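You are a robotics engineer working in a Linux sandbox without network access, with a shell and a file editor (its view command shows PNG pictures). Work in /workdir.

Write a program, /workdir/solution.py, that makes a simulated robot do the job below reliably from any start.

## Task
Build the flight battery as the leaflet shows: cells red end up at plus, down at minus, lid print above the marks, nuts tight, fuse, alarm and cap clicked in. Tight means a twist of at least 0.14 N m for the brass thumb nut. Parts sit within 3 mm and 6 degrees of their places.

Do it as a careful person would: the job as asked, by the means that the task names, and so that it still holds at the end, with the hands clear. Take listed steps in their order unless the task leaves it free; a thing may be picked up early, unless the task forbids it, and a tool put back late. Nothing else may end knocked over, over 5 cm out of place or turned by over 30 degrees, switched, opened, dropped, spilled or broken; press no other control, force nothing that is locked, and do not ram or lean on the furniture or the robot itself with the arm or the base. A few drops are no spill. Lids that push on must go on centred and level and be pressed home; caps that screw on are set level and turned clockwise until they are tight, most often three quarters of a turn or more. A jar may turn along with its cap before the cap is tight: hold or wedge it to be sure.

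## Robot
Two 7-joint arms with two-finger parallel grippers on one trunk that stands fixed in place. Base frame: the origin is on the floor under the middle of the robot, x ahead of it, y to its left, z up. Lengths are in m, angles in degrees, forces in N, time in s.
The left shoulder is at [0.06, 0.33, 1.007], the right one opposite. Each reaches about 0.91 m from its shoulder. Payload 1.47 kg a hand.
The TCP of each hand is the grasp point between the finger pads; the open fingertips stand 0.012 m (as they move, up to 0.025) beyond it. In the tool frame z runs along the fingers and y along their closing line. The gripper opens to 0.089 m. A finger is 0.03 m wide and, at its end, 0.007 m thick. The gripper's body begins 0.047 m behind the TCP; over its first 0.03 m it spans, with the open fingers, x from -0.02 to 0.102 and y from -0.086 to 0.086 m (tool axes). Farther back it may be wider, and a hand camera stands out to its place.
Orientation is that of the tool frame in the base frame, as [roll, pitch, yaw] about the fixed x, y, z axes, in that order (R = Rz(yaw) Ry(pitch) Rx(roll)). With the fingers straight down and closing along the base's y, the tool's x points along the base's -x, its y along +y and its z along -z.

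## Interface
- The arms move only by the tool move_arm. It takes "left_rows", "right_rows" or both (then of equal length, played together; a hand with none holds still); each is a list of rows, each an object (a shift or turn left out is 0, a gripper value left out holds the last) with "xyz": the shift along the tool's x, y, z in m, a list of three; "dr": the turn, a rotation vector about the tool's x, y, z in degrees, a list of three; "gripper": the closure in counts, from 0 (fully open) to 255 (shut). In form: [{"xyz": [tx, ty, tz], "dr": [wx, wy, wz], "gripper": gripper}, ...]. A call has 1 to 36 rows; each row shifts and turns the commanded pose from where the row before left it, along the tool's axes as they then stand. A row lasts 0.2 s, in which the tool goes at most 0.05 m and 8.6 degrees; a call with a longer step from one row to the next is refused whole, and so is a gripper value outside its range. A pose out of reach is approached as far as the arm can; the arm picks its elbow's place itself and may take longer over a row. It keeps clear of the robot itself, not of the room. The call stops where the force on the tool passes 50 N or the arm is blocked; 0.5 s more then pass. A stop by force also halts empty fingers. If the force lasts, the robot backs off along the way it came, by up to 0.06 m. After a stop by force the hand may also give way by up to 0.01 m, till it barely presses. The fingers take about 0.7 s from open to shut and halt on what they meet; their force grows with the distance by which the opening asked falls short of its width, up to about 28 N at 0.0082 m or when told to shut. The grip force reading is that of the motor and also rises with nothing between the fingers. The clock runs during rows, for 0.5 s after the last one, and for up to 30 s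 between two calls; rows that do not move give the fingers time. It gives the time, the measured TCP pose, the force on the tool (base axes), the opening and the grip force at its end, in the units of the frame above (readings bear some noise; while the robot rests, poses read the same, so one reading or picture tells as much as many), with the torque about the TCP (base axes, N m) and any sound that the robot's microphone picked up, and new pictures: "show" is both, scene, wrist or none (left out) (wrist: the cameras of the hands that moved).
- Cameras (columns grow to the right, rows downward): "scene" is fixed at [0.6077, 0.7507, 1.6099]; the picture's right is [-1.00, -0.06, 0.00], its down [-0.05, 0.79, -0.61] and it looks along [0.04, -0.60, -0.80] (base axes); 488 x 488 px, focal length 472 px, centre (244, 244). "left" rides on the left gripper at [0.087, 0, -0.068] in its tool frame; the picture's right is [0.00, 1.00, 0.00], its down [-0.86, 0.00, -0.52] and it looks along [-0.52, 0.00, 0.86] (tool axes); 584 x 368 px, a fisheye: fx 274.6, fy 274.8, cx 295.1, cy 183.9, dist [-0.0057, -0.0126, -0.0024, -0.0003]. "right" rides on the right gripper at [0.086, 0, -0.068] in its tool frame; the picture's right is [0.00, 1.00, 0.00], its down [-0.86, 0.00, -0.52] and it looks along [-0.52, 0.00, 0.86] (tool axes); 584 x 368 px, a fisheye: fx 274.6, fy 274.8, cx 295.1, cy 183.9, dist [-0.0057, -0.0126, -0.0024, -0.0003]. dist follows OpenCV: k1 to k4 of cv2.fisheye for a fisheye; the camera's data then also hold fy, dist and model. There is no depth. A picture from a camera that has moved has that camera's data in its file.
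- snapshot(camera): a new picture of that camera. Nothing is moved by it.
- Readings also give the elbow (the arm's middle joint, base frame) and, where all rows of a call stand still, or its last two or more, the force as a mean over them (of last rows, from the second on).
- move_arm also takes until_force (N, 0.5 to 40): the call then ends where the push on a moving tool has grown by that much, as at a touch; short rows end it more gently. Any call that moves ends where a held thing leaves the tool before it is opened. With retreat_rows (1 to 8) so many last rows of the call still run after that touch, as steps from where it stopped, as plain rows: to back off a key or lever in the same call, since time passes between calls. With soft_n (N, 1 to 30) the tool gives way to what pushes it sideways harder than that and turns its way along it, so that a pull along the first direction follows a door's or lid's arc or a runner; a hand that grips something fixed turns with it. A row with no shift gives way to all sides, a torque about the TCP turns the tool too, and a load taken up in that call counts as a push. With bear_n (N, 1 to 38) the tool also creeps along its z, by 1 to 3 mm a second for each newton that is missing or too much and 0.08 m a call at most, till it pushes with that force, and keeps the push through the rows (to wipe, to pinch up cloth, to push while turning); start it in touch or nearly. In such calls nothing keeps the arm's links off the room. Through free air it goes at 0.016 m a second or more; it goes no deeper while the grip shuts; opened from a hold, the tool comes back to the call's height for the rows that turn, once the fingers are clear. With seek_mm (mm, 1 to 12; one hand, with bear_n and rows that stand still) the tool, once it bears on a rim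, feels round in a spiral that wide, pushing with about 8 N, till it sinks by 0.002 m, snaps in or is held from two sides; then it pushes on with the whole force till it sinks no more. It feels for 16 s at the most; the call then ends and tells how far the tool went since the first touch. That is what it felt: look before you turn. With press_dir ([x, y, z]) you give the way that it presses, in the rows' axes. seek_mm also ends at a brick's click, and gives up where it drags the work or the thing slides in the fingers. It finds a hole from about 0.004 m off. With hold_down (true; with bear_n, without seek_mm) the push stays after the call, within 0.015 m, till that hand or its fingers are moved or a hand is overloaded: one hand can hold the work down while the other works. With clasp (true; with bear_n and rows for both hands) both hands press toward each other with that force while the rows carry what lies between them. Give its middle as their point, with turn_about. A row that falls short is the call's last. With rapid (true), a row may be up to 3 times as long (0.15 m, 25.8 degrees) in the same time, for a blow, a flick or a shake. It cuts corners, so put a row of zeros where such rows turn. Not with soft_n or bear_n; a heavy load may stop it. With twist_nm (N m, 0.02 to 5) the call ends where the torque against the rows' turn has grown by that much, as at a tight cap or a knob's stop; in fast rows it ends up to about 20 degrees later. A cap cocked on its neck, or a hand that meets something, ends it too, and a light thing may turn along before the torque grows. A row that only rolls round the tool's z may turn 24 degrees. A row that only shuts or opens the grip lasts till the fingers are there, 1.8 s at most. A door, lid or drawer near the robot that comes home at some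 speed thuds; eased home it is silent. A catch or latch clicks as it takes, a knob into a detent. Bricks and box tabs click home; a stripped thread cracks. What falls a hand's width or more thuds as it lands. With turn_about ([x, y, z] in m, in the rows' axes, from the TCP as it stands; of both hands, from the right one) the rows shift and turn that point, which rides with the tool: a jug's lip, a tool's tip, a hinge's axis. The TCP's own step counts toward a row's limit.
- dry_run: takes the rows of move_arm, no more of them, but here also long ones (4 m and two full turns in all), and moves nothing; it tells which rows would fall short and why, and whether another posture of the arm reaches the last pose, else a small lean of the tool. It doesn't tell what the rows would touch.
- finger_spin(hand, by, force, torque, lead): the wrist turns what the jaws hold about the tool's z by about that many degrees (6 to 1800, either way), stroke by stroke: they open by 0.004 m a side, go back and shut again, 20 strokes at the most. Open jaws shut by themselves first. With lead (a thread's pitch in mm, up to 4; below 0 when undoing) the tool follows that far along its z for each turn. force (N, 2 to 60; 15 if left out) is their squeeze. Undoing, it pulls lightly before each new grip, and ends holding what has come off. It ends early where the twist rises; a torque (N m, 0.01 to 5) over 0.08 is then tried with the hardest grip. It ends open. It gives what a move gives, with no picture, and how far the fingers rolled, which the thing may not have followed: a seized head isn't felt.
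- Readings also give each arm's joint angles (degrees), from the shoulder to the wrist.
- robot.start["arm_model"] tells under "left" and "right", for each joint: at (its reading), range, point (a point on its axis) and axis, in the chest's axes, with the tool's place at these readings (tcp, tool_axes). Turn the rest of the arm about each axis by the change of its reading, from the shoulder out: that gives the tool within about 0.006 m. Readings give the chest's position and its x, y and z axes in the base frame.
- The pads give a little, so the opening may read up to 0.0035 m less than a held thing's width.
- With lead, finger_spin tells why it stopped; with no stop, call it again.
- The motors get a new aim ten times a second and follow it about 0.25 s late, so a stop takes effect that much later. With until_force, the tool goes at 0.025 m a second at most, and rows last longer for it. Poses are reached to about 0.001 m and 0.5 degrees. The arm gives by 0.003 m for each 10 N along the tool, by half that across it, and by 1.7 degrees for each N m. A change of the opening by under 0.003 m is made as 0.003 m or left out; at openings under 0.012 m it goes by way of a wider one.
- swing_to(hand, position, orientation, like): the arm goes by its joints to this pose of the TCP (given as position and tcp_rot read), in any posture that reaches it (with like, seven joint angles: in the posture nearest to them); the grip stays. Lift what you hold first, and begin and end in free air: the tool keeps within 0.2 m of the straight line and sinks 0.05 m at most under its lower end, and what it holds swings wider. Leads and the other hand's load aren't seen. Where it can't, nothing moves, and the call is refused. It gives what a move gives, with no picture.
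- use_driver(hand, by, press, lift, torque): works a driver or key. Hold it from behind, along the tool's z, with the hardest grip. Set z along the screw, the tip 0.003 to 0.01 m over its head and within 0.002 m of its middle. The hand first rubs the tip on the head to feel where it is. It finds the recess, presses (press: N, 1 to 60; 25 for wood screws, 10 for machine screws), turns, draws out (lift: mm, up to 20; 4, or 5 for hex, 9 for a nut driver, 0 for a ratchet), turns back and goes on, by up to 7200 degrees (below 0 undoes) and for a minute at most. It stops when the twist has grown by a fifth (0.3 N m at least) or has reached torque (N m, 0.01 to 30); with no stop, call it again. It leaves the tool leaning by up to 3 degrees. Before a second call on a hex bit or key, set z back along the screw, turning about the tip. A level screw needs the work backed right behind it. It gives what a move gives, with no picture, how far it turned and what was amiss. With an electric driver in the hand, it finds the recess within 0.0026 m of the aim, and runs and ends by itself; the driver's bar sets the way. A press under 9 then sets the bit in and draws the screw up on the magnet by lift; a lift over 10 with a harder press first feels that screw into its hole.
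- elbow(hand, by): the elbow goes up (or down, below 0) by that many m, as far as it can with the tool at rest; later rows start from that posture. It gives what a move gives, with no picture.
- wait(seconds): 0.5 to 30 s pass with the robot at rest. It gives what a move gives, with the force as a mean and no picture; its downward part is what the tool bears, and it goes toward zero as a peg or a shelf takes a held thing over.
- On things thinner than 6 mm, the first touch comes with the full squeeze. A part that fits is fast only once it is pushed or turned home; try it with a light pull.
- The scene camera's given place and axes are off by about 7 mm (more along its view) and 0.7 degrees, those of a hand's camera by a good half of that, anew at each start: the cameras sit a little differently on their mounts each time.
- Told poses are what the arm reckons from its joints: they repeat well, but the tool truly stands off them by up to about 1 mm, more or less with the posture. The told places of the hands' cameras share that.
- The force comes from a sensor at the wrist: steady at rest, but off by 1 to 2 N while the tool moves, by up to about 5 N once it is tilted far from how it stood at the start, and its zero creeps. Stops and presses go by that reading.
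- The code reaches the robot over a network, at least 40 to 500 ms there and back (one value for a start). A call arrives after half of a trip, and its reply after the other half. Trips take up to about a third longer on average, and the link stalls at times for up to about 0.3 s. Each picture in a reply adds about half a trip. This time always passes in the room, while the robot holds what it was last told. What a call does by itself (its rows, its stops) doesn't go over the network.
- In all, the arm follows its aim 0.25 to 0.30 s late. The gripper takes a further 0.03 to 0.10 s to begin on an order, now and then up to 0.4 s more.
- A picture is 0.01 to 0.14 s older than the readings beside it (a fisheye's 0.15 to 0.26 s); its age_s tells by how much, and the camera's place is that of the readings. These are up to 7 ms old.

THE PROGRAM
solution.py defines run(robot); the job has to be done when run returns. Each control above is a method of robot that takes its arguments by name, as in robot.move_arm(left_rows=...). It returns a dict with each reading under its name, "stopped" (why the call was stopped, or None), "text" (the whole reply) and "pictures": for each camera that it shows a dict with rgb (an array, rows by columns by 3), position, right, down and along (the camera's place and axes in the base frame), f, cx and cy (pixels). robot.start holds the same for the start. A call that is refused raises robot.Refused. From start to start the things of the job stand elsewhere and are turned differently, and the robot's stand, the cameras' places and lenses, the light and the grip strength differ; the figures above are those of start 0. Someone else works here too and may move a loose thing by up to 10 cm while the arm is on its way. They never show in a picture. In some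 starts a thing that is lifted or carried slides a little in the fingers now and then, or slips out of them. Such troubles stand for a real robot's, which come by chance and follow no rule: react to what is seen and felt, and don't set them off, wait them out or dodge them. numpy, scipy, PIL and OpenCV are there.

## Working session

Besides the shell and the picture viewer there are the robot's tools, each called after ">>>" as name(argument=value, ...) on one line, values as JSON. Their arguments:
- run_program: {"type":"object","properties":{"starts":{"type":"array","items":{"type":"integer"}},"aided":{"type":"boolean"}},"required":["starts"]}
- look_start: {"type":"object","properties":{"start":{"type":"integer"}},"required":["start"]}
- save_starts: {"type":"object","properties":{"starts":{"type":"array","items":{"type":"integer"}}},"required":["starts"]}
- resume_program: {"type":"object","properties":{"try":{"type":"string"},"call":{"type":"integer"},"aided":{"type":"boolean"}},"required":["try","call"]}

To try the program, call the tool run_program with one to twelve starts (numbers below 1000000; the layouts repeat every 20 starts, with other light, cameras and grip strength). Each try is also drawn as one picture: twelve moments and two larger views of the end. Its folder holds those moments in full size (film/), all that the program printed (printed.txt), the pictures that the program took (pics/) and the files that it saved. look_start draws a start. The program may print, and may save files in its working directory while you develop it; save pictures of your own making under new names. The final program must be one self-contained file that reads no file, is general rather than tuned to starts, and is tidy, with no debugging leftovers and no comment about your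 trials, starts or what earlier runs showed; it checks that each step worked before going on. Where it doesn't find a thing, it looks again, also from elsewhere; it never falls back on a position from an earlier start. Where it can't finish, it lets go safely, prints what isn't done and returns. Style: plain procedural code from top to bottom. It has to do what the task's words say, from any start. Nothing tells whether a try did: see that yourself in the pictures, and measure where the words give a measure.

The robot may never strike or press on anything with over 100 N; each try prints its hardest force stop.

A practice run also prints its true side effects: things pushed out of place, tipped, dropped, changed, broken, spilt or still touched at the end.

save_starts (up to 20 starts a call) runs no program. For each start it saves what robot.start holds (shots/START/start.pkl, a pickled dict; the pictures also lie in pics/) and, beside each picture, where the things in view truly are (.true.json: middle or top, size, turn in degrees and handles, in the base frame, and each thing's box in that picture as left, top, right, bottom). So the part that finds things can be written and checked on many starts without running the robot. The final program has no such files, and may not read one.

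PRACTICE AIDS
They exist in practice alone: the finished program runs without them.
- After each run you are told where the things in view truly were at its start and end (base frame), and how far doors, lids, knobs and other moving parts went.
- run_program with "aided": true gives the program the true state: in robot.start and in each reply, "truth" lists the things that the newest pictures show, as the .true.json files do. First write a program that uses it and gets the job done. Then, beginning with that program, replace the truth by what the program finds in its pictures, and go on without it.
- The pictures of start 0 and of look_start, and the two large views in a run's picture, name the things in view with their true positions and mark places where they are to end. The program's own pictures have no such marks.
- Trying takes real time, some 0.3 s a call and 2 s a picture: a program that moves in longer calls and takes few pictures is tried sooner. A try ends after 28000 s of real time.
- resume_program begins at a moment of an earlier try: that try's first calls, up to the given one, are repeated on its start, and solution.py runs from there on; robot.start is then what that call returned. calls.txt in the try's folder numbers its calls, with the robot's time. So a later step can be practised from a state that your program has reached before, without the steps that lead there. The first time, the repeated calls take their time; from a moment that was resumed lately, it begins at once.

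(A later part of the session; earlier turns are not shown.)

```bash
cd /workdir/dev; cat src/d_motion.py src/e_grasps.py
```

```text
# ---------------------------------------------------------------- the arms

def joints(hand):
    return np.array(readings[hand + "_joint angles"], float)


def shoulder(hand):
    return np.add(readings["chest position"], readings["arm_model"][hand]["point"][0])


def side_of(hand):
    return np.sign(shoulder(hand)[1])


def chain(hand, angles):
    """For rows of joint angles: the tool's poses, and a point on each joint's axis with that axis."""
    model = readings["arm_model"][hand]
    poses = np.tile(frame(readings["chest position"], np.transpose(readings["chest axes"])), (len(angles), 1, 1))
    axes, points = unit(np.array(model["axis"])), np.array(model["point"])
    turns = twisted(np.pad((angles - model["at"])[..., None] * DEGREE * axes, ((0, 0), (0, 0), (3, 0))))
    turns[..., :3, 3] = points - np.einsum("nkij,kj->nki", turns[..., :3, :3], points)
    pivots, directions = np.zeros((2, len(angles), 7, 3))
    for k in range(7):
        pivots[:, k], directions[:, k] = poses[:, :3] @ np.r_[points[k], 1], poses[:, :3, :3] @ axes[k]
        poses = poses @ turns[:, k]
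    return poses @ frame(model["tcp"], np.transpose(model["tool_axes"])), pivots, directions


def stretch(hand, poses):
    """The share of its length that the arm needs for these tool poses."""
    along = poses[..., :3, 2]
    flange = poses[..., :3, 3] - 0.247 * along - shoulder(hand)
    depth = (flange * along).sum(-1)
    return np.hypot(depth, np.linalg.norm(flange - depth[..., None] * along, axis=-1) - 0.076) / 0.649


def solve_joints(hand, poses, angles):
    """Joint angles for the poses from these first guesses, with the elbow up, and which of them succeeded."""
    limits = np.array(readings["arm_model"][hand]["range"]) + (7, -7)
    for step in range(32):
        reached, pivots, axes = chain(hand, angles)
        error = np.c_[poses[:, :3, 3] - reached[:, :3, 3],
                      0.2 * turn_vector(poses[:, :3, :3] @ reached[:, :3, :3].swapaxes(1, 2))]
        slopes = np.concatenate([np.cross(axes, reached[:, None, :3, 3] - pivots), 0.2 * axes], 2) * DEGREE
        wish = np.zeros_like(angles)
        if step < 22:
            wish[:, 2], wish[:, 6] = -0.4 * angles[:, 2], np.clip(angles[:, 6], -155, 155) - angles[:, 6]
        rest = error - np.einsum("nk,nki->ni", wish, slopes)
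        change = wish + (slopes @ np.linalg.solve(slopes.swapaxes(1, 2) @ slopes + 3e-8 * np.eye(6), rest[..., None]))[..., 0]
        largest = np.abs(change).max(1, keepdims=True)
        if largest.max() < 0.05:
            break
        angles = np.clip(angles + change * 25 / np.maximum(largest, 25), *limits.T)
    return angles, np.linalg.norm(error, axis=1) < MM


def posture(hand, pose):
    """An easy posture for a tool pose, or None."""
    if stretch(hand, pose) > 0.992:
        return None
    out = pose[:3, 3] - 0.247 * pose[:3, 2] - shoulder(hand)
    heading = np.arctan2(out[1], out[0]) / DEGREE * readings["arm_model"][hand]["axis"][0][2]
    lean = np.arcsin(pose[:3, 2] @ unit(out * (1, 1, 0))) / DEGREE
    guess = np.array([heading, 15, 0, 95, 0, 70 - lean, 0])
    (reached,), _, (axes,) = chain(hand, guess[None])
    left = reached[:3, :3].T @ pose[:3, :3]
    roll = np.arctan2(left[1, 0] - left[0, 1], left[0, 0] + left[1, 1]) / DEGREE * np.sign(axes[6] @ reached[:3, 2])
    rolls = [roll] if abs(roll) < 120 else [roll, roll - 360 * np.sign(roll)]
    angles, solved = solve_joints(hand, np.array([pose] * len(rolls)),
                                  np.array([np.r_[guess[:6], np.clip(roll, -160, 160)] for roll in rolls]))
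    return min(angles[solved], key=strain, default=None)


def strain(angles):
    """A cost for a posture that is twisted, stretched or near a joint's end."""
    return (abs(angles[2]) + max(abs(angles[4]) - 60, 0) + 2 * max(abs(angles[6]) - 140, 0)
            + max(50 - angles[3], 0) + max(angles[3] - 155, 0)) / 30


def arm_balls(hand, angles):
    """Centres and radii of balls that cover an arm from its elbow to the gripper."""
    (pose,), (pivots,), _ = chain(hand, angles[None])
    centres = np.r_[np.linspace(pivots[3], pivots[5], 6), carry(pose, np.outer((-0.19, -0.25), Z))]
    return centres, np.array([0.075, 0.065, 0.06, 0.06, 0.06, 0.07, 0.05, 0.055])


# ---------------------------------------------------------------- keeping clear

def cloud_of(bodies):
    return np.concatenate([np.zeros((0, 3))] + [carry(body["pose"], body["shape"]["skin"]) for body in bodies])


def obstacles(hand, *left_out):
    """Points on all that a hand must keep off, the other arm included."""
    centres, radii = arm_balls(OTHER[hand], joints(OTHER[hand]))
    arm = (centres[:, None] + radii[:, None, None] * SIGHTS[::2]).reshape(-1, 3)
    held = [holding[hand]["thing"]] if hand in holding else []
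    return np.r_[cloud_of(all_but(*left_out, *held) + [hand_thing(OTHER[hand])]), arm]


def gap(shape, pose, cloud, enough=0.04):
    """The room between a body and a cloud of points, up to what is enough."""
    points = carry(inverse(pose), cloud)
    points = points[(np.abs(points - shape["middle"]) < shape["half"] + enough).all(1)]
    return min([enough] + [distance_to(block, points).min() for block in shape["blocks"]
                           if len(points) and block["colour"] != "hole"])


def arm_gap(hand, angles, cloud):
    centres, radii = arm_balls(hand, angles)
    apart = np.sqrt(((cloud[::3, None] - centres) ** 2).sum(2).min(0))
    return (np.minimum(apart, centres[:, 2] - TABLE) - radii).min()


def room_at(hand, pose, cloud):
    """The room round a hand and what it holds at a tool pose."""
    bodies = [(hand_thing(hand)["shape"], pose)]
    if hand in holding:
        bodies.append((holding[hand]["thing"]["shape"], pose @ holding[hand]["pose"]))
    return min(min(gap(shape, at, cloud), height_of(shape, at)) for shape, at in bodies)


# ---------------------------------------------------------------- moving

def squeeze_of(grip):
    """The opening to ask for the full grip."""
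    return max(grip["width"] - 9 * MM, 0)


def note(reply):
    """Takes in a reply's readings. What a hand holds goes along with it, as long as it keeps the fingers apart."""
    readings.update({name: value for name, value in reply.items() if name != "pictures"})
    for hand, hold in list(holding.items()):
        thing = hold["thing"]
        thing["pose"] = tool(hand) @ hold["pose"]
        if readings[hand + "_gripper_width"] < squeeze_of(hold["grip"]) + 1.2 * MM:
            del holding[hand]
            thing["dropped"] = True
            raise Setback(f"the {thing['kind']} slipped out of the fingers")
    return reply


def rows_through(start, poses, pace):
    """Rows that lead through the poses, and the pose in which they end. Each makes up for the last one's rounding."""
    rows, at = [], start
    for begin, end in zip([start, *poses], poses):
        twist = twist_between(begin, end)
        count = int(max(np.linalg.norm(twist[:3]) / pace, np.linalg.norm(twist[3:]) / DEGREE / 7)) + 1
        for pose in begin @ twisted(np.outer(np.arange(1, count + 1) / count, twist)):
            step = twist_between(at, pose)
            rows.append({"xyz": step[:3].round(4).tolist(), "dr": np.degrees(step[3:]).round(1).tolist()})
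            at = at @ twisted(np.r_[rows[-1]["xyz"], np.radians(rows[-1]["dr"])])
    return rows, at


def move(robot, hand, *poses, pace=0.03, **guard):
    """Moves the tool straight through the poses; gives why it stopped early, or None. Rows count from the
    commanded pose, about which the measured one scatters, so that pose is kept track of."""
    rows, end = rows_through(aims.pop(hand, tool(hand)), poses, pace)
    for first in range(0, len(rows), 36):
        stopped = note(robot.move_arm(**{hand + "_rows": rows[first:first + 36]}, **guard))["stopped"]
        if stopped:
            return stopped
    if apart(end, tool(hand)) < 3 * MM:
        aims[hand] = end @ twisted(twist_between(end, tool(hand)) * np.repeat((0.25, 0.7), 3))
    return None


def set_opening(robot, hand, width):
    counts = np.interp(-width / MM, (-88.8, -66.8, -44, -22.1, -12, 0), (0, 64, 128, 192, 220, 255))
    note(robot.move_arm(**{hand + "_rows": [{"gripper": round(counts)}]}))


def raised(hand, pose, height):
    """A pose that much higher, and nearer to the shoulder where the arm would be too short."""
    pose = shifted(pose, height * Z)
    inward = unit((shoulder(hand) - pose[:3, 3]) * (1, 1, 0))
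    return shifted(pose, inward * min(height, 0.7 * max(stretch(hand, pose) - 0.97, 0)))


def straight_is_clear(hand, start, end, cloud, margin):
    twist = twist_between(start, end)
    count = int(np.linalg.norm(twist[:3]) / 0.02 + np.linalg.norm(twist[3:]) / DEGREE / 8) + 1
    return all(room_at(hand, start @ twisted(twist * k / count), cloud) > margin for k in range(1, count))


def swing_is_clear(hand, start, end, cloud):
    count = int(np.abs(end - start).max() / 5) + 4
    path = np.linspace(start, end, count)
    return all(room_at(hand, pose, cloud) > 0.022 and arm_gap(hand, angles, cloud) > 0.005
               for angles, pose in zip(path, chain(hand, path)[0]))


def exits(hand, pose, angles, cloud, margin):
    """Poses in free air that a straight line joins with this one, upward or toward the hand's own side,
    each with its distance and its posture."""
    homeward = unit((parking(hand)[:3, 3] - pose[:3, 3]) * (1, 1, 0))
    ends = np.array([raised(hand, shifted(pose, aside * homeward), height) for height, aside in
                     ((0, 0), (0.04, 0), (0.09, 0), (0.15, 0), (0.22, 0), (0.04, 0.08), (0.1, 0.14))])
    postures, solved = solve_joints(hand, ends, np.array([angles] * len(ends)))
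    postures[0] = angles
    return [(apart(pose, end), end, at) for end, at in zip(ends[solved], postures[solved])
            if room_at(hand, end, cloud) > 0.025 and arm_gap(hand, at, cloud) > 0.005
            and straight_is_clear(hand, pose, end, cloud, margin)]


def route(hand, goal):
    """A clear way to a pose: where to rise to, where to swing to and in which posture. None if there is none."""
    start, cloud = tool(hand), obstacles(hand)
    margin = min(room_at(hand, start, cloud), room_at(hand, goal, cloud), 0.012) - 3 * MM
    final = posture(hand, goal)
    if final is None:
        return None
    if (np.abs(final - joints(hand)).max() < 25 and np.linalg.norm(twist_between(start, goal)[3:]) < 25 * DEGREE
            and straight_is_clear(hand, start, goal, cloud, margin)):
        return start, None, None
    pairs = product(exits(hand, start, joints(hand), cloud, margin), exits(hand, goal, final, cloud, margin))
    for (_, rise, first), (_, top, last) in sorted(pairs, key=lambda pair: np.hypot(pair[0][0], pair[1][0])):
        if swing_is_clear(hand, first, last, cloud):
            return rise, top, last
    return None


def apart(one, other):
    return np.linalg.norm(one[:3, 3] - other[:3, 3])


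def travel(robot, hand, goal, make_way=True):
    """Brings the tool to a pose through free air; the other arm steps aside if it has to."""
    way = route(hand, goal)
    if way is None:
        other = OTHER[hand]
        return (make_way and other not in holding and not is_parked(other) and park(robot, other)
                and travel(robot, hand, goal, False))
    rise, top, angles = way
    if apart(rise, tool(hand)) > MM and move(robot, hand, rise):
        return False
    if top is not None:
        euler = Rotation.from_matrix(top[:3, :3]).as_euler("xyz", degrees=True)
        aims.pop(hand, None)
        try:
            reply = robot.swing_to(hand=hand, position=top[:3, 3].tolist(), orientation=euler.tolist(),
                                   like=angles.tolist())
        except robot.Refused:
            return False
        if note(reply)["stopped"]:
            return False
    if (top is None or apart(top, goal) > MM) and move(robot, hand, goal):
        return False
    return apart(tool(hand), goal) < 4 * MM


def pointing(heading, lean, roll=0):
    """The fingers down and leaning toward a heading; with no roll the camera is on that side."""
    return turn(Z, heading) @ turn(Y, -lean) @ np.diag([1.0, -1, -1]) @ turn(Z, roll)


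def parking(hand):
    return frame((0.42, 0.5 * side_of(hand), 1.0), pointing(0, 15))


def is_parked(hand):
    return apart(tool(hand), parking(hand)) < 0.02


def park(robot, hand):
    return is_parked(hand) or travel(robot, hand, parking(hand), False)


# ---------------------------------------------------------------- looking

CAMERA = frame((0.0865, 0, -0.068), np.transpose([(0, 1, 0), (-0.8556, 0, -0.5177), (-0.5177, 0, 0.8556)]))


def pictures(robot, *hands):
    """Fresh pictures from the hands' cameras, taken at rest."""
    note(robot.wait(seconds=0.5))
    return [view_from(hand, robot.snapshot(camera=hand)["pictures"][hand]) for hand in hands]


def aimed(rotation, spot, distance, above=0):
    """The tool pose whose camera sees the spot at a distance, so many degrees above the picture's middle."""
    return frame(spot - rotation @ carry(CAMERA, turn(X, above) @ Z * distance), rotation)


def viewpoints(hand, spot, distance, wish, marks, others, reserved=()):
    """Tool poses with room, best first, from which the camera sees the marks past the other things.
    The wish gives the cost of each direction from the spot to the camera."""
    out = spot - shoulder(hand)
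    ahead = np.arctan2(out[1], out[0]) / DEGREE
    rotations = [pointing(ahead, 0, roll) for roll in range(-150, 151, 30)]
    rotations += [pointing(ahead + side, lean, roll) for side in range(-160, 181, 20) for lean in (15, 30, 45, 60, 72)
                  for roll in (range(-150, 181, 30) if lean < 50 else (0, -40, 40, -80, 80)) if abs(side) + lean < 190]
    choices = list(product(rotations, (1, 1.25, 1.6), (-5, 8, 20)))
    poses = np.array([aimed(rotation, spot, distance * scale, above) for rotation, scale, above in choices])
    eyes = (poses @ CAMERA)[:, :3, 3]
    turning = np.linalg.norm(turn_vector(poses[:, :3, :3] @ tool(hand)[:3, :3].T), axis=1)
    across = np.maximum(side_of(hand) * (spot[1] - poses[:, 1, 3] + 0.1 * poses[:, 1, 2]) + 0.04, 0)
    costs = wish(unit(eyes - spot)) + 0.3 * turning + 25 * across * (OTHER[hand] in holding)
    costs += [3 * scale + abs(above - 8) / 40 for _, scale, above in choices]
    usable = np.flatnonzero((stretch(hand, poses) < 0.98) & (poses[:, 2, 3] > TABLE + 0.045))
    cloud, found = np.r_[obstacles(hand), cloud_of(reserved)], []
    for k in usable[np.argsort(costs[usable])]:
        while found and min(found)[0] <= costs[k]:
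            yield poses[found.pop(found.index(min(found)))[1]]
        if room_at(hand, poses[k], cloud) > 0.025 and (hidden := blocked(eyes[k], marks, others).mean()) < 0.7:
            angles = posture(hand, poses[k])
            if angles is not None and strain(angles) < 2.5 and arm_gap(hand, angles, cloud) > 0.02:
                found.append((costs[k] + 3 * hidden + 0.3 * strain(angles), k))
    yield from (poses[k] for _, k in sorted(found))


def take_viewpoint(robot, hand, poses):
    return any(travel(robot, hand, pose, False) for _, pose in zip(range(5), poses))


# ---------------------------------------------------------------- choosing grips

def pinch(spot, axis, width, depth, cost=0.0, fitting=True):
    """A place where the pads may bear on a part, and how far up the pads it should lie."""
    return {"spot": np.array(spot) * MM, "axis": axis, "width": width * MM, "depth": depth * MM,
            "cost": cost, "fitting": fitting}


PINCHES = {
    "base": [*[pinch((x, 0, 14), Y, 42, 5) for x in (-33, 33)], *[pinch((x, 0, 46), Y, 42, 7, 2) for x in (-87, 87)]],
    "cell": [pinch((0, 0, z), Y, 21, 7) for z in (8, 62)],
    "grid": [pinch((0, 0, 6), Y, 28, 4), *[pinch((x, 0, 19), X, 22, 5, 2, False) for x in (-88, 88)]],
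    "link": [pinch((0, 0, 11.5), Y, 5.6, 4), pinch((0, 0, 10), X, 18, 3.5, 1), pinch((0, 0, 0.6), X, 42, 4, 3, False)],
    "panel": [pinch((0, 0, 83), Y, 3, 6)],
    "lid": [pinch((0, 0, 7), Y, 42, 5), pinch((SOCKETS["alarm"], 0, 17), X, 24, 2.2, 3, False)],
    "nut": [pinch((0, 0, 10), Y, 20, 5)],
    "fuse": [pinch((0, 0, 13), X, 29, 4, 0.3), pinch((0, 0, 13), Y, 8, 6), pinch((0, 0, 6.2), Z, 27.6, 3, 2, False)],
    "alarm": [pinch((0, 0, 13), X, 23.6, 5, 0.3), pinch((0, 0, 13), Y, 13.6, 6), pinch((0, 0, 7.6), Z, 27.6, 4, 2, False)],
    "cap": [pinch((0, 0, 10), X, 18.6, 4, 0.3), pinch((0, 0, 10), Y, 10, 6), pinch((0, 0, 4.5), Z, 23, 3.5, 2, False)],
}
# Where on the pad a pinch may lie: mm across it, the share of the pinch's depth, and a cost.
PAD_PLACES = [*[(across, share, abs(across + 1) / 12 + 1.5 * (1 - share))
                for across in (-11.5, -7, 0, 5, 9) for share in (1, 0.6)],
              (-13.5, 0.6, 2), (11, 0.6, 2), (-14.5, 0.35, 2.8), (12, 0.35, 2.8)]


@lru_cache(maxsize=None)
def grips_of(kind):
    """All the tool's poses in a part's frame that put a pinch between the pads."""
    grips = []
    for hold, sign, angle, (across, share, cost) in product(PINCHES[kind], (1, -1), range(0, 360, 6), PAD_PLACES):
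        along = turn(hold["axis"], angle) @ (Y if hold["axis"] is Z else -Z)
        rotation = np.c_[np.cross(sign * hold["axis"], along), sign * hold["axis"], along]
        position = hold["spot"] + rotation @ (-across * MM, 0, share * hold["depth"] - tip_at(hold["width"]))
        pose = frame(position, rotation)
        if gap(hand_shape(round(hold["width"] / MM) + 1), pose, shape_of(kind)["skin"], MM) > 0:
            fitting = hold["fitting"] and (kind != "nut" or angle == across == 0)
            grips.append({**hold, "kind": kind, "pose": pose, "cost": hold["cost"] + cost, "fitting": fitting})
    return grips


def symmetries(kind):
    """The turns that leave a part as it is."""
    step = {"cell": 15, "nut": 15, "base": 360, "lid": 360}.get(kind, 180)
    return np.array([frame(rotation=turn(Z, angle)) for angle in range(0, 360, step)])


def pick_variants(thing):
    """The poses in which a thing may be taken, with their costs. A panel also lets itself be taken askew."""
    pose, kind = thing["pose"], thing["kind"]
    if kind in ("cell", "nut"):
        pose = pose @ frame(rotation=turn(Z, np.degrees(np.arctan2(pose[2, 1], pose[2, 0])) if abs(pose[2, 2]) < 0.98
                                          else -np.degrees(np.arctan2(pose[1, 0], pose[0, 0])) * pose[2, 2]))
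    elif kind == "panel" and pose[2, 2] < 0:
        pose = flipped(thing["shape"], pose, X, 180)
    spot, skews = PINCHES[kind][0]["spot"], range(-24, 25, 4) if kind == "panel" else [0]
    poses = [pose @ same @ frame(spot, turn(X, skew)) @ frame(-spot) for skew in skews for same in symmetries(kind)]
    return np.array(poses), np.repeat(np.abs(skews) / 5, len(symmetries(kind)))


def effort(hand, poses, width):
    """A first cost for tool poses, from their lean and reach; endless where a corner would be in the table."""
    tip = tip_at(width) / MM
    corners = np.array([(-15.5, 0, tip), (12.2, 0, tip), (15, 0, tip - 1.2), (118, 0, -56), (-63, 0, -78)]) * MM
    usable = ((poses[..., 2, :3] @ corners.T).min(-1) + poses[..., 2, 3] > TABLE) & (poses[..., 2, 2] < 0.05)
    costs, poses = np.full(usable.shape, np.inf), poses[usable]
    lean = np.degrees(np.arccos(np.clip(-poses[:, 2, 2], -1, 1)))
    reach = np.maximum(stretch(hand, poses), stretch(hand, frame(0.07 * Z) @ poses))
    costs[usable] = np.where(reach < 0.988, (lean / 40) ** 1.5 + 20 * np.maximum(reach - 0.94, 0), np.inf)
    return costs


def way_out(pose):
    """The direction nearest to straight up in which open fingers leave what is between them."""
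    return unit(Z - pose[2, 1] * pose[:3, 1])


def hand_room(width, pose, cloud, rises=(0,)):
    shape = hand_shape(round(width / MM))
    room = height_of(shape, pose)
    for rise in rises:
        if room > 0:
            room = min(room, gap(shape, shifted(pose, rise * way_out(pose)), cloud, 4 * MM))
    return room


def best_stand(hand, grip, poses, costs, cloud, parts, limit):
    """The cheapest of the tool poses that the hand reaches with room to open: its cost, index and opening.
    Each pose has the part's pose that goes with it."""
    best, skin = (limit, None, None), shape_of(grip["kind"])["skin"]
    order = np.argsort(costs)[:np.count_nonzero(costs < limit)][:120]
    order = order[height_of(hand_shape(round(grip["width"] / MM)), poses[order]) > 0.7 * MM] if len(order) else order
    for k in order[:12]:
        if costs[k] >= best[0] or hand_room(grip["width"], poses[k], cloud) < 0.5 * MM:
            continue
        with_part = np.r_[cloud, carry(parts[k], skin)]
        rooms = [(hand_room(grip["width"] + 2 * play, poses[k], with_part, (0, 0.008, 0.02, 0.04)), play)
                 for play in np.array([8, 5, 2.5]) * MM]
        room, play = max(rooms, key=lambda pair: min(pair[0], 3 * MM) + 0.1 * pair[1])
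        cost = costs[k] + 0.4 * max(3 - room / MM, 0)
        angles = posture(hand, poses[k]) if room > 0.7 * MM and cost < best[0] else None
        if angles is not None and cost + strain(angles) < best[0] and arm_gap(hand, angles, cloud) > 0.01:
            best = cost + strain(angles), k, grip["width"] + 2 * play
    return best


def plan_transfer(thing, goals, goal_costs, fitting):
    """The best hand and grip to take a thing and set it at one of the goals, or None."""
    starts, start_costs = pick_variants(thing)
    cloud, options = cloud_of(all_but(thing)), []
    for hand, grip in product(HANDS, grips_of(thing["kind"])):
        costs = effort(hand, starts @ grip["pose"], grip["width"]) + start_costs
        if costs.min() < np.inf and (grip["fitting"] or not fitting):
            least = (effort(hand, goals @ grip["pose"], grip["width"]) + goal_costs).min()
            options.append((grip["cost"] + costs.min() + least, least, hand, grip, costs))
    best, plan = 40, None
    for bound, least, hand, grip, costs in sorted(options, key=lambda option: option[0]):
        if bound > best - 0.4:
            break
        pick_cost, start, opening = best_stand(hand, grip, starts @ grip["pose"], costs, cloud,
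                                               [thing["pose"]] * len(starts), best - grip["cost"] - least)
        if start is not None:
            stands = goals @ grip["pose"]
            place_cost, goal, release = best_stand(hand, grip, stands, effort(hand, stands, grip["width"]) + goal_costs,
                                                   cloud, goals, best - grip["cost"] - pick_cost)
            if goal is not None:
                best = grip["cost"] + pick_cost + place_cost
                plan = {"hand": hand, "grip": grip, "pick": inverse(thing["pose"]) @ starts[start] @ grip["pose"],
                        "opening": opening, "goal": goals[goal], "release": release, "cost": best}
    return plan


def resting_places(thing, rotations, spots, margin, others):
    """For each rotation and spot, the pose in which a thing rests there on the bare table or a bare board,
    and the room that it has, where that is over the margin."""
    shape, boards = thing["shape"], [other for other in others if other["kind"] in BOARDS]
    holders = cloud_of(boards)
    cloud = np.r_[cloud_of(other for other in others if other["kind"] not in BOARDS),
                  holders[holders[:, 2] > TABLE + 11 * MM]]
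    for rotation, spot in product(rotations, spots):
        pose = frame((*spot, TABLE), rotation) @ frame(-shape["middle"])
        corners = carry(pose, shape["corners"])
        level = TABLE
        for board in boards:
            plate = board["shape"]["blocks"][0]
            beyond = (np.abs(carry(inverse(board["pose"]), corners)[:, :2]) - plate["half"][:2]).max(1)
            level += 2 * plate["half"][2] if beyond.max() < -5 * MM else 0 if beyond.min() > 8 * MM else np.nan
        pose = shifted(pose, (level - corners[:, 2].min()) * Z)
        if np.isfinite(level) and (room := gap(shape, pose, cloud, 0.07)) > margin:
            yield pose, room


def staging_goals(thing, pose, up):
    """Ways to let go of a thing so that it comes to rest as in this pose, turned any way, with their costs.
    A side that should be up and is not had best point at the robot: a leaning hand can take it from there."""
    shape, goals, costs = thing["shape"], [], []
    middle = frame(carry(pose, shape["middle"]))
    turns = np.array([middle @ frame(rotation=turn(Z, yaw)) @ inverse(middle)
                      for yaw in range(0, 360, 20 if is_small(thing) else 180)])
    lean = {"link": 22, "nut": 12, "cell": 5}.get(thing["kind"], 0) * (pose[2, :3] @ up > 0.9)
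    for axis, angle in [(X, 0), *product((X, Y), (-lean / 2, lean / 2, -lean, lean) if lean else ())]:
        leaning = flipped(shape, pose, axis, angle)
        for drop in (0, 3, 6):
            poses = turns @ shifted(leaning, (drop * MM - height_of(shape, leaning)) * Z)
            ups = poses[:, :3, :3] @ up
            goals += list(poses)
            costs += list(np.where(ups[:, 2] > 0.9, 1.5 * abs(angle) / max(lean, 1), 10 + 6 * (ups[:, 0] > -0.7)) + drop / 4)
    return goals, costs


def staging_choices(thing, up, avoid=None):
    """Goals near the robot for a thing with the wanted side up, or else on its side, and their costs."""
    long, goals, costs = not is_small(thing), [], []
    spots = [spot for spot in product(np.arange(0.55, 0.72, 0.03), np.arange(-0.54, 0.55, 0.03))
             if avoid is None or np.linalg.norm(spot - avoid[:2]) > 0.17]
    side = X if thing["kind"] in ("cell", "nut") else Y
    for rest in [up] if long or thing["pose"][2, :3] @ up > 0.8 else [up, side, -side]:
        rotations = [turn(Z, yaw) @ turn_onto(rest, Z) for yaw in ((70, 90, 110) if long else (0,))]
        places = sorted(resting_places(thing, rotations, spots, 0.012 if long else 0.025, all_but(thing)),
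                        key=lambda place: 0.2 * apart(place[0], thing["pose"]) + 0.3 * abs(place[0][0, 3] - 0.57) - place[1])
        for pose, _ in places[:10:5]:
            more_goals, more_costs = staging_goals(thing, pose, up)
            goals, costs = goals + more_goals, costs + more_costs
    require(goals, f"there is no room to set the {thing['kind']} down")
    return np.array(goals), np.array(costs)
```

```bash
cd /workdir/dev; cat src/f_handling.py
```

```text
# ---------------------------------------------------------------- taking stock

STOCK = {"tray": 1, "rack": 1, "base": 1, "lid": 1, "panel": 2, "cell": 6, "grid": 1,
         "fuse": 1, "cap": 1, "link": 3, "nut": 2, "alarm": 1}
OPEN = 0.0888
HELD_DOUBT = spread(1.5, (0.5, 3, 0.7))  # in the tool's axes: a held thing turns mostly about the pads' axis
VIEW_DOUBTS = [spread(0.15, 0.05), spread(1.5, 0.3)]  # of the working hand's camera and of the other one
WIDE_REACHES = (10, 6, 3, 2, 2, 1.5)


def of_kind(kind):
    return [thing for thing in things if thing["kind"] == kind]


def from_above(hand, x, y, height, heading=0):
    """The tool pose whose camera looks straight down on a place on the hand's own side."""
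    return aimed(pointing(-heading * side_of(hand), 31), np.array([x, y * side_of(hand), TABLE]), height)


def calibrate_camera(robot, hand):
    for x, y in ((0.55, 0.55), (0.75, 0.55), (0.55, 0.2), (0.65, 0.4)):
        if travel(robot, hand, from_above(hand, x, y, 0.35)):
            views = []
            for width in (0.012, 0.044, OPEN):
                set_opening(robot, hand, width)
                views += pictures(robot, hand)
            if calibrate(hand, views):
                return True
    return False


def look_over_table(robot, aside):
    views = []
    for hand in HANDS:
        park(robot, OTHER[hand])
        set_opening(robot, hand, OPEN)
        for x, y, heading in ((0.6, 0.42, 0), (0.82, 0.38, 0), (0.79, 0.12, 15), (0.58, 0.12, 15)):
            if any(travel(robot, hand, from_above(hand, x - aside, y + aside, height, heading)) for height in (0.29, 0.34)):
                views += pictures(robot, hand)
        park(robot, hand)
    return views


def take_stock(robot, aside=0.0):
    """Looks over the whole table and finds all loose things anew."""
    views = look_over_table(robot, aside)
    things[:] = [thing for thing in things if thing["kind"] in BOARDS or "fitted" in thing]
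    expect(views, things)
    for kind, count in STOCK.items():
        near = {"tray": np.array([0.7, -0.35]), "rack": np.array([0.7, 0.35])}.get(kind)
        while len(of_kind(kind)) < count and (thing := search(kind, views, near, 0.33)):
            things.append(thing)
            for view in views:
                paint(view, thing)
    boards = [thing for thing in things if thing["kind"] in BOARDS]
    measure([[board] for board in boards], views, [spread((8, 8, 0.3), (0.2, 0.2, 4))] * len(boards), reaches=(6, 4, 3, 2))


def close_views(robot, thing, count):
    """Pictures of a thing from nearby and from different sides."""
    spot, views = middle_of(thing), []
    marks = carry(thing["pose"], thing["shape"]["skin"])
    marks = marks[marks[:, 2] > spot[2]]
    marks = marks[::max(len(marks) // 30, 1)]

    def wish(sights):
        earlier = [unit(view["camera"][:3, 3] - spot) for view in views]
        return 4 * np.abs(sights[:, 2] - 0.7) + sum(4 * np.maximum(sights @ sight - 0.4, 0) for sight in earlier)

    for hand in sorted(HANDS, key=lambda hand: np.linalg.norm(shoulder(hand) - spot)):
        if len(views) < count and hand not in holding:
            park(robot, OTHER[hand])
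            set_opening(robot, hand, OPEN)
            while len(views) < count and take_viewpoint(robot, hand, viewpoints(
                    hand, spot, 0.135 + 0.45 * thing["shape"]["radius"], wish, marks, all_but(thing))):
                views += pictures(robot, hand)
    return views


def inspect(robot, thing):
    """Finds a loose thing's pose from nearby, also if it has been shifted. Gives the pictures."""
    kind = thing["kind"]
    for _ in range(3):
        views, spot = close_views(robot, thing, 2 if kind in ("cell", "panel") else 3), middle_of(thing)
        require(views, f"no camera gets near the {kind}")
        things[:] = all_but(thing)
        expect(views, things)
        found = thing_near(kind, views, spot)
        if found["match"] < 0.4 or found["fit"] < 0.55:
            found = require(search(kind, views, spot, 0.14), f"the {kind} is not where it was")
        thing["pose"] = found["pose"]
        things.append(thing)
        if np.linalg.norm(middle_of(thing) - spot) < 0.03:
            return views
    raise Setback(f"the {kind} does not stay put")


# ---------------------------------------------------------------- taking and setting down

def feel_way(robot, hand, goal, force=5):
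    """Moves to a pose, slowly at the end, until it is there or something is felt. Gives the distance left."""
    way = goal[:3, 3] - tool(hand)[:3, 3]
    if np.linalg.norm(way) < 9 * MM or not move(robot, hand, shifted(goal, -6 * MM * unit(way)), pace=3 * MM,
                                                until_force=force):
        move(robot, hand, goal, pace=1 * MM, until_force=force)
    return (goal[:3, 3] - tool(hand)[:3, 3]) @ unit(way)


def commanded(hand):
    return aims.get(hand, tool(hand))


def rise(robot, hand, height):
    """Draws open fingers up and off what is between them."""
    pose = commanded(hand)
    move(robot, hand, shifted(pose, height * way_out(pose)), pace=0.01)


def pick(robot, thing, plan, views):
    """Takes a thing as planned, after a last look from just above it, and lifts it."""
    hand, grip, kind = plan["hand"], plan["grip"], thing["kind"]
    park(robot, OTHER[hand])
    set_opening(robot, hand, OPEN)
    stand = thing["pose"] @ plan["pick"]
    require(any(travel(robot, hand, shifted(stand, height * way_out(stand))) for height in (0.05, 0.08)),
            f"there is no clear way to the {kind}")
    last, expected = pictures(robot, hand), thing["pose"]
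    (good, count), = measure([[thing]], last, [spread(2, 2)])
    thing["pose"] = expected
    require(good >= 0.45 * count, f"the {kind} is not where it was")
    measure([[thing]], last + views, [spread(3, 4)], [spread(0.15, 0.05)] + [spread(0.8, 0.3)] * len(views))
    stand = thing["pose"] @ plan["pick"]
    set_opening(robot, hand, plan["opening"])
    move(robot, hand, shifted(stand, 0.04 * way_out(stand)))
    left = feel_way(robot, hand, stand)
    if left < 2.5 * MM:
        if left > 0.7 * MM:
            rise(robot, hand, 0.7 * MM)
        set_opening(robot, hand, squeeze_of(grip))
    width = readings[hand + "_gripper_width"]
    if left >= 2.5 * MM or not max(squeeze_of(grip) + 1.5 * MM, grip["width"] - 4 * MM) < width < grip["width"] + 5 * MM:
        let_go(robot, hand, plan["opening"])
        raise Setback(f"the fingers did not close on the {kind}")
    off = twist_between(tool(hand), stand)[:3] * (1, 0, 1)
    holding[hand] = {"thing": thing, "grip": grip, "pose": frame(off) @ inverse(grip["pose"])}
    require(not move(robot, hand, shifted(commanded(hand), 0.016 * Z), pace=4 * MM)
            and not move(robot, hand, raised(hand, commanded(hand), 0.025), pace=0.01), f"the {kind} is stuck")


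def let_go(robot, hand, opening):
    holding.pop(hand, None)
    set_opening(robot, hand, opening)
    rise(robot, hand, 0.045)


def tool_for(hand, goal):
    """The tool pose that has the held thing at a goal."""
    return goal @ inverse(holding[hand]["pose"])


def follow_slide(hand, views):
    """Finds by its colours how the held thing has slid and turned between the pads."""
    thing, pads = holding[hand]["thing"], tool(hand) @ frame(0.015 * Z)
    expect(views, all_but(thing))
    score, steps = scorer(thing["shape"], views, middle_of(thing)), np.arange(-3, 4)
    for shift, angle in ((4 * MM, 12 * DEGREE), (2 * MM, 4 * DEGREE), (1 * MM, 1.5 * DEGREE)):
        slides = twisted(np.array([(x * shift, 0, z * shift, 0, a * angle, 0) for x, z, a in product(steps, repeat=3)]))
        poses = pads @ slides @ inverse(pads) @ thing["pose"]
        thing["pose"] = poses[score(poses)[0].argmax()]


def measure_held(hand, views, others=(), doubts=()):
    """Measures the held thing in the fingers, and other groups with it. Gives the share of each that fits."""
    thing, results = holding[hand]["thing"], []
    before = [other["pose"] for other in things]
    for slid in (False, True):
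        if slid:
            set_poses(before)
            follow_slide(hand, views)
        fits = measure([[thing], *others], views, [HELD_DOUBT, *doubts], VIEW_DOUBTS[:len(views)], WIDE_REACHES,
                       [tool(hand)[:3, :3]] + [np.eye(3)] * len(others))
        results.append((fits[:, 0] / (fits[:, 1] + 5), [other["pose"] for other in things]))
        if results[0][0][0] > 0.72 and apart(thing["pose"], tool(hand) @ holding[hand]["pose"]) < 2 * MM:
            break
    shares, poses = max(results, key=lambda result: result[0][0])
    set_poses(poses if shares[0] > 0.45 else before)
    holding[hand]["pose"] = inverse(tool(hand)) @ thing["pose"]
    return shares


def set_poses(poses):
    for thing, pose in zip(things, poses):
        thing["pose"] = pose


def set_down(robot, hand, goal, release):
    """Carries the held thing to a goal on the table and leaves it there."""
    require(any(travel(robot, hand, shifted(tool_for(hand, goal), height * Z)) for height in (0.04, 0.08)),
            "there is no clear way to set a part down")
    measure_held(hand, pictures(robot, hand))
    stand = tool_for(hand, goal)
    stand = shifted(stand, max(MM - height_of(hand_shape(round(release / MM)), stand), -0.5 * MM) * Z)
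    move(robot, hand, shifted(stand, 0.035 * Z))
    feel_way(robot, hand, stand, 4)
    let_go(robot, hand, release)


def transfer(robot, thing, views, goals, costs):
    """Takes a thing and sets it down at one of the goals."""
    plan = require(plan_transfer(thing, goals, costs, False), f"no grip on the {thing['kind']} is within reach")
    pick(robot, thing, plan, views)
    set_down(robot, plan["hand"], plan["goal"], plan["release"])


def put_away(robot, hand, up):
    """Lifts the held thing clear and sets it down on a free place."""
    thing, grip, cloud = holding[hand]["thing"], holding[hand]["grip"], obstacles(hand)
    stands = [shifted(commanded(hand), height * Z) for height in (0, 0.03, 0.06, 0.09, 0.12)]
    move(robot, hand, next((stand for stand in stands if room_at(hand, stand, cloud) > 0.015), stands[-1]), pace=5 * MM)
    park(robot, OTHER[hand])
    measure_held(hand, pictures(robot, hand))
    goals, costs = staging_choices(thing, up)
    stands = tool_for(hand, goals)
    _, best, release = best_stand(hand, grip, stands, costs + effort(hand, stands, grip["width"]),
                                  cloud_of(all_but(thing)), goals, 40)
    require(best is not None, f"the {thing['kind']} cannot be set down")
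    set_down(robot, hand, goals[best], release)
```

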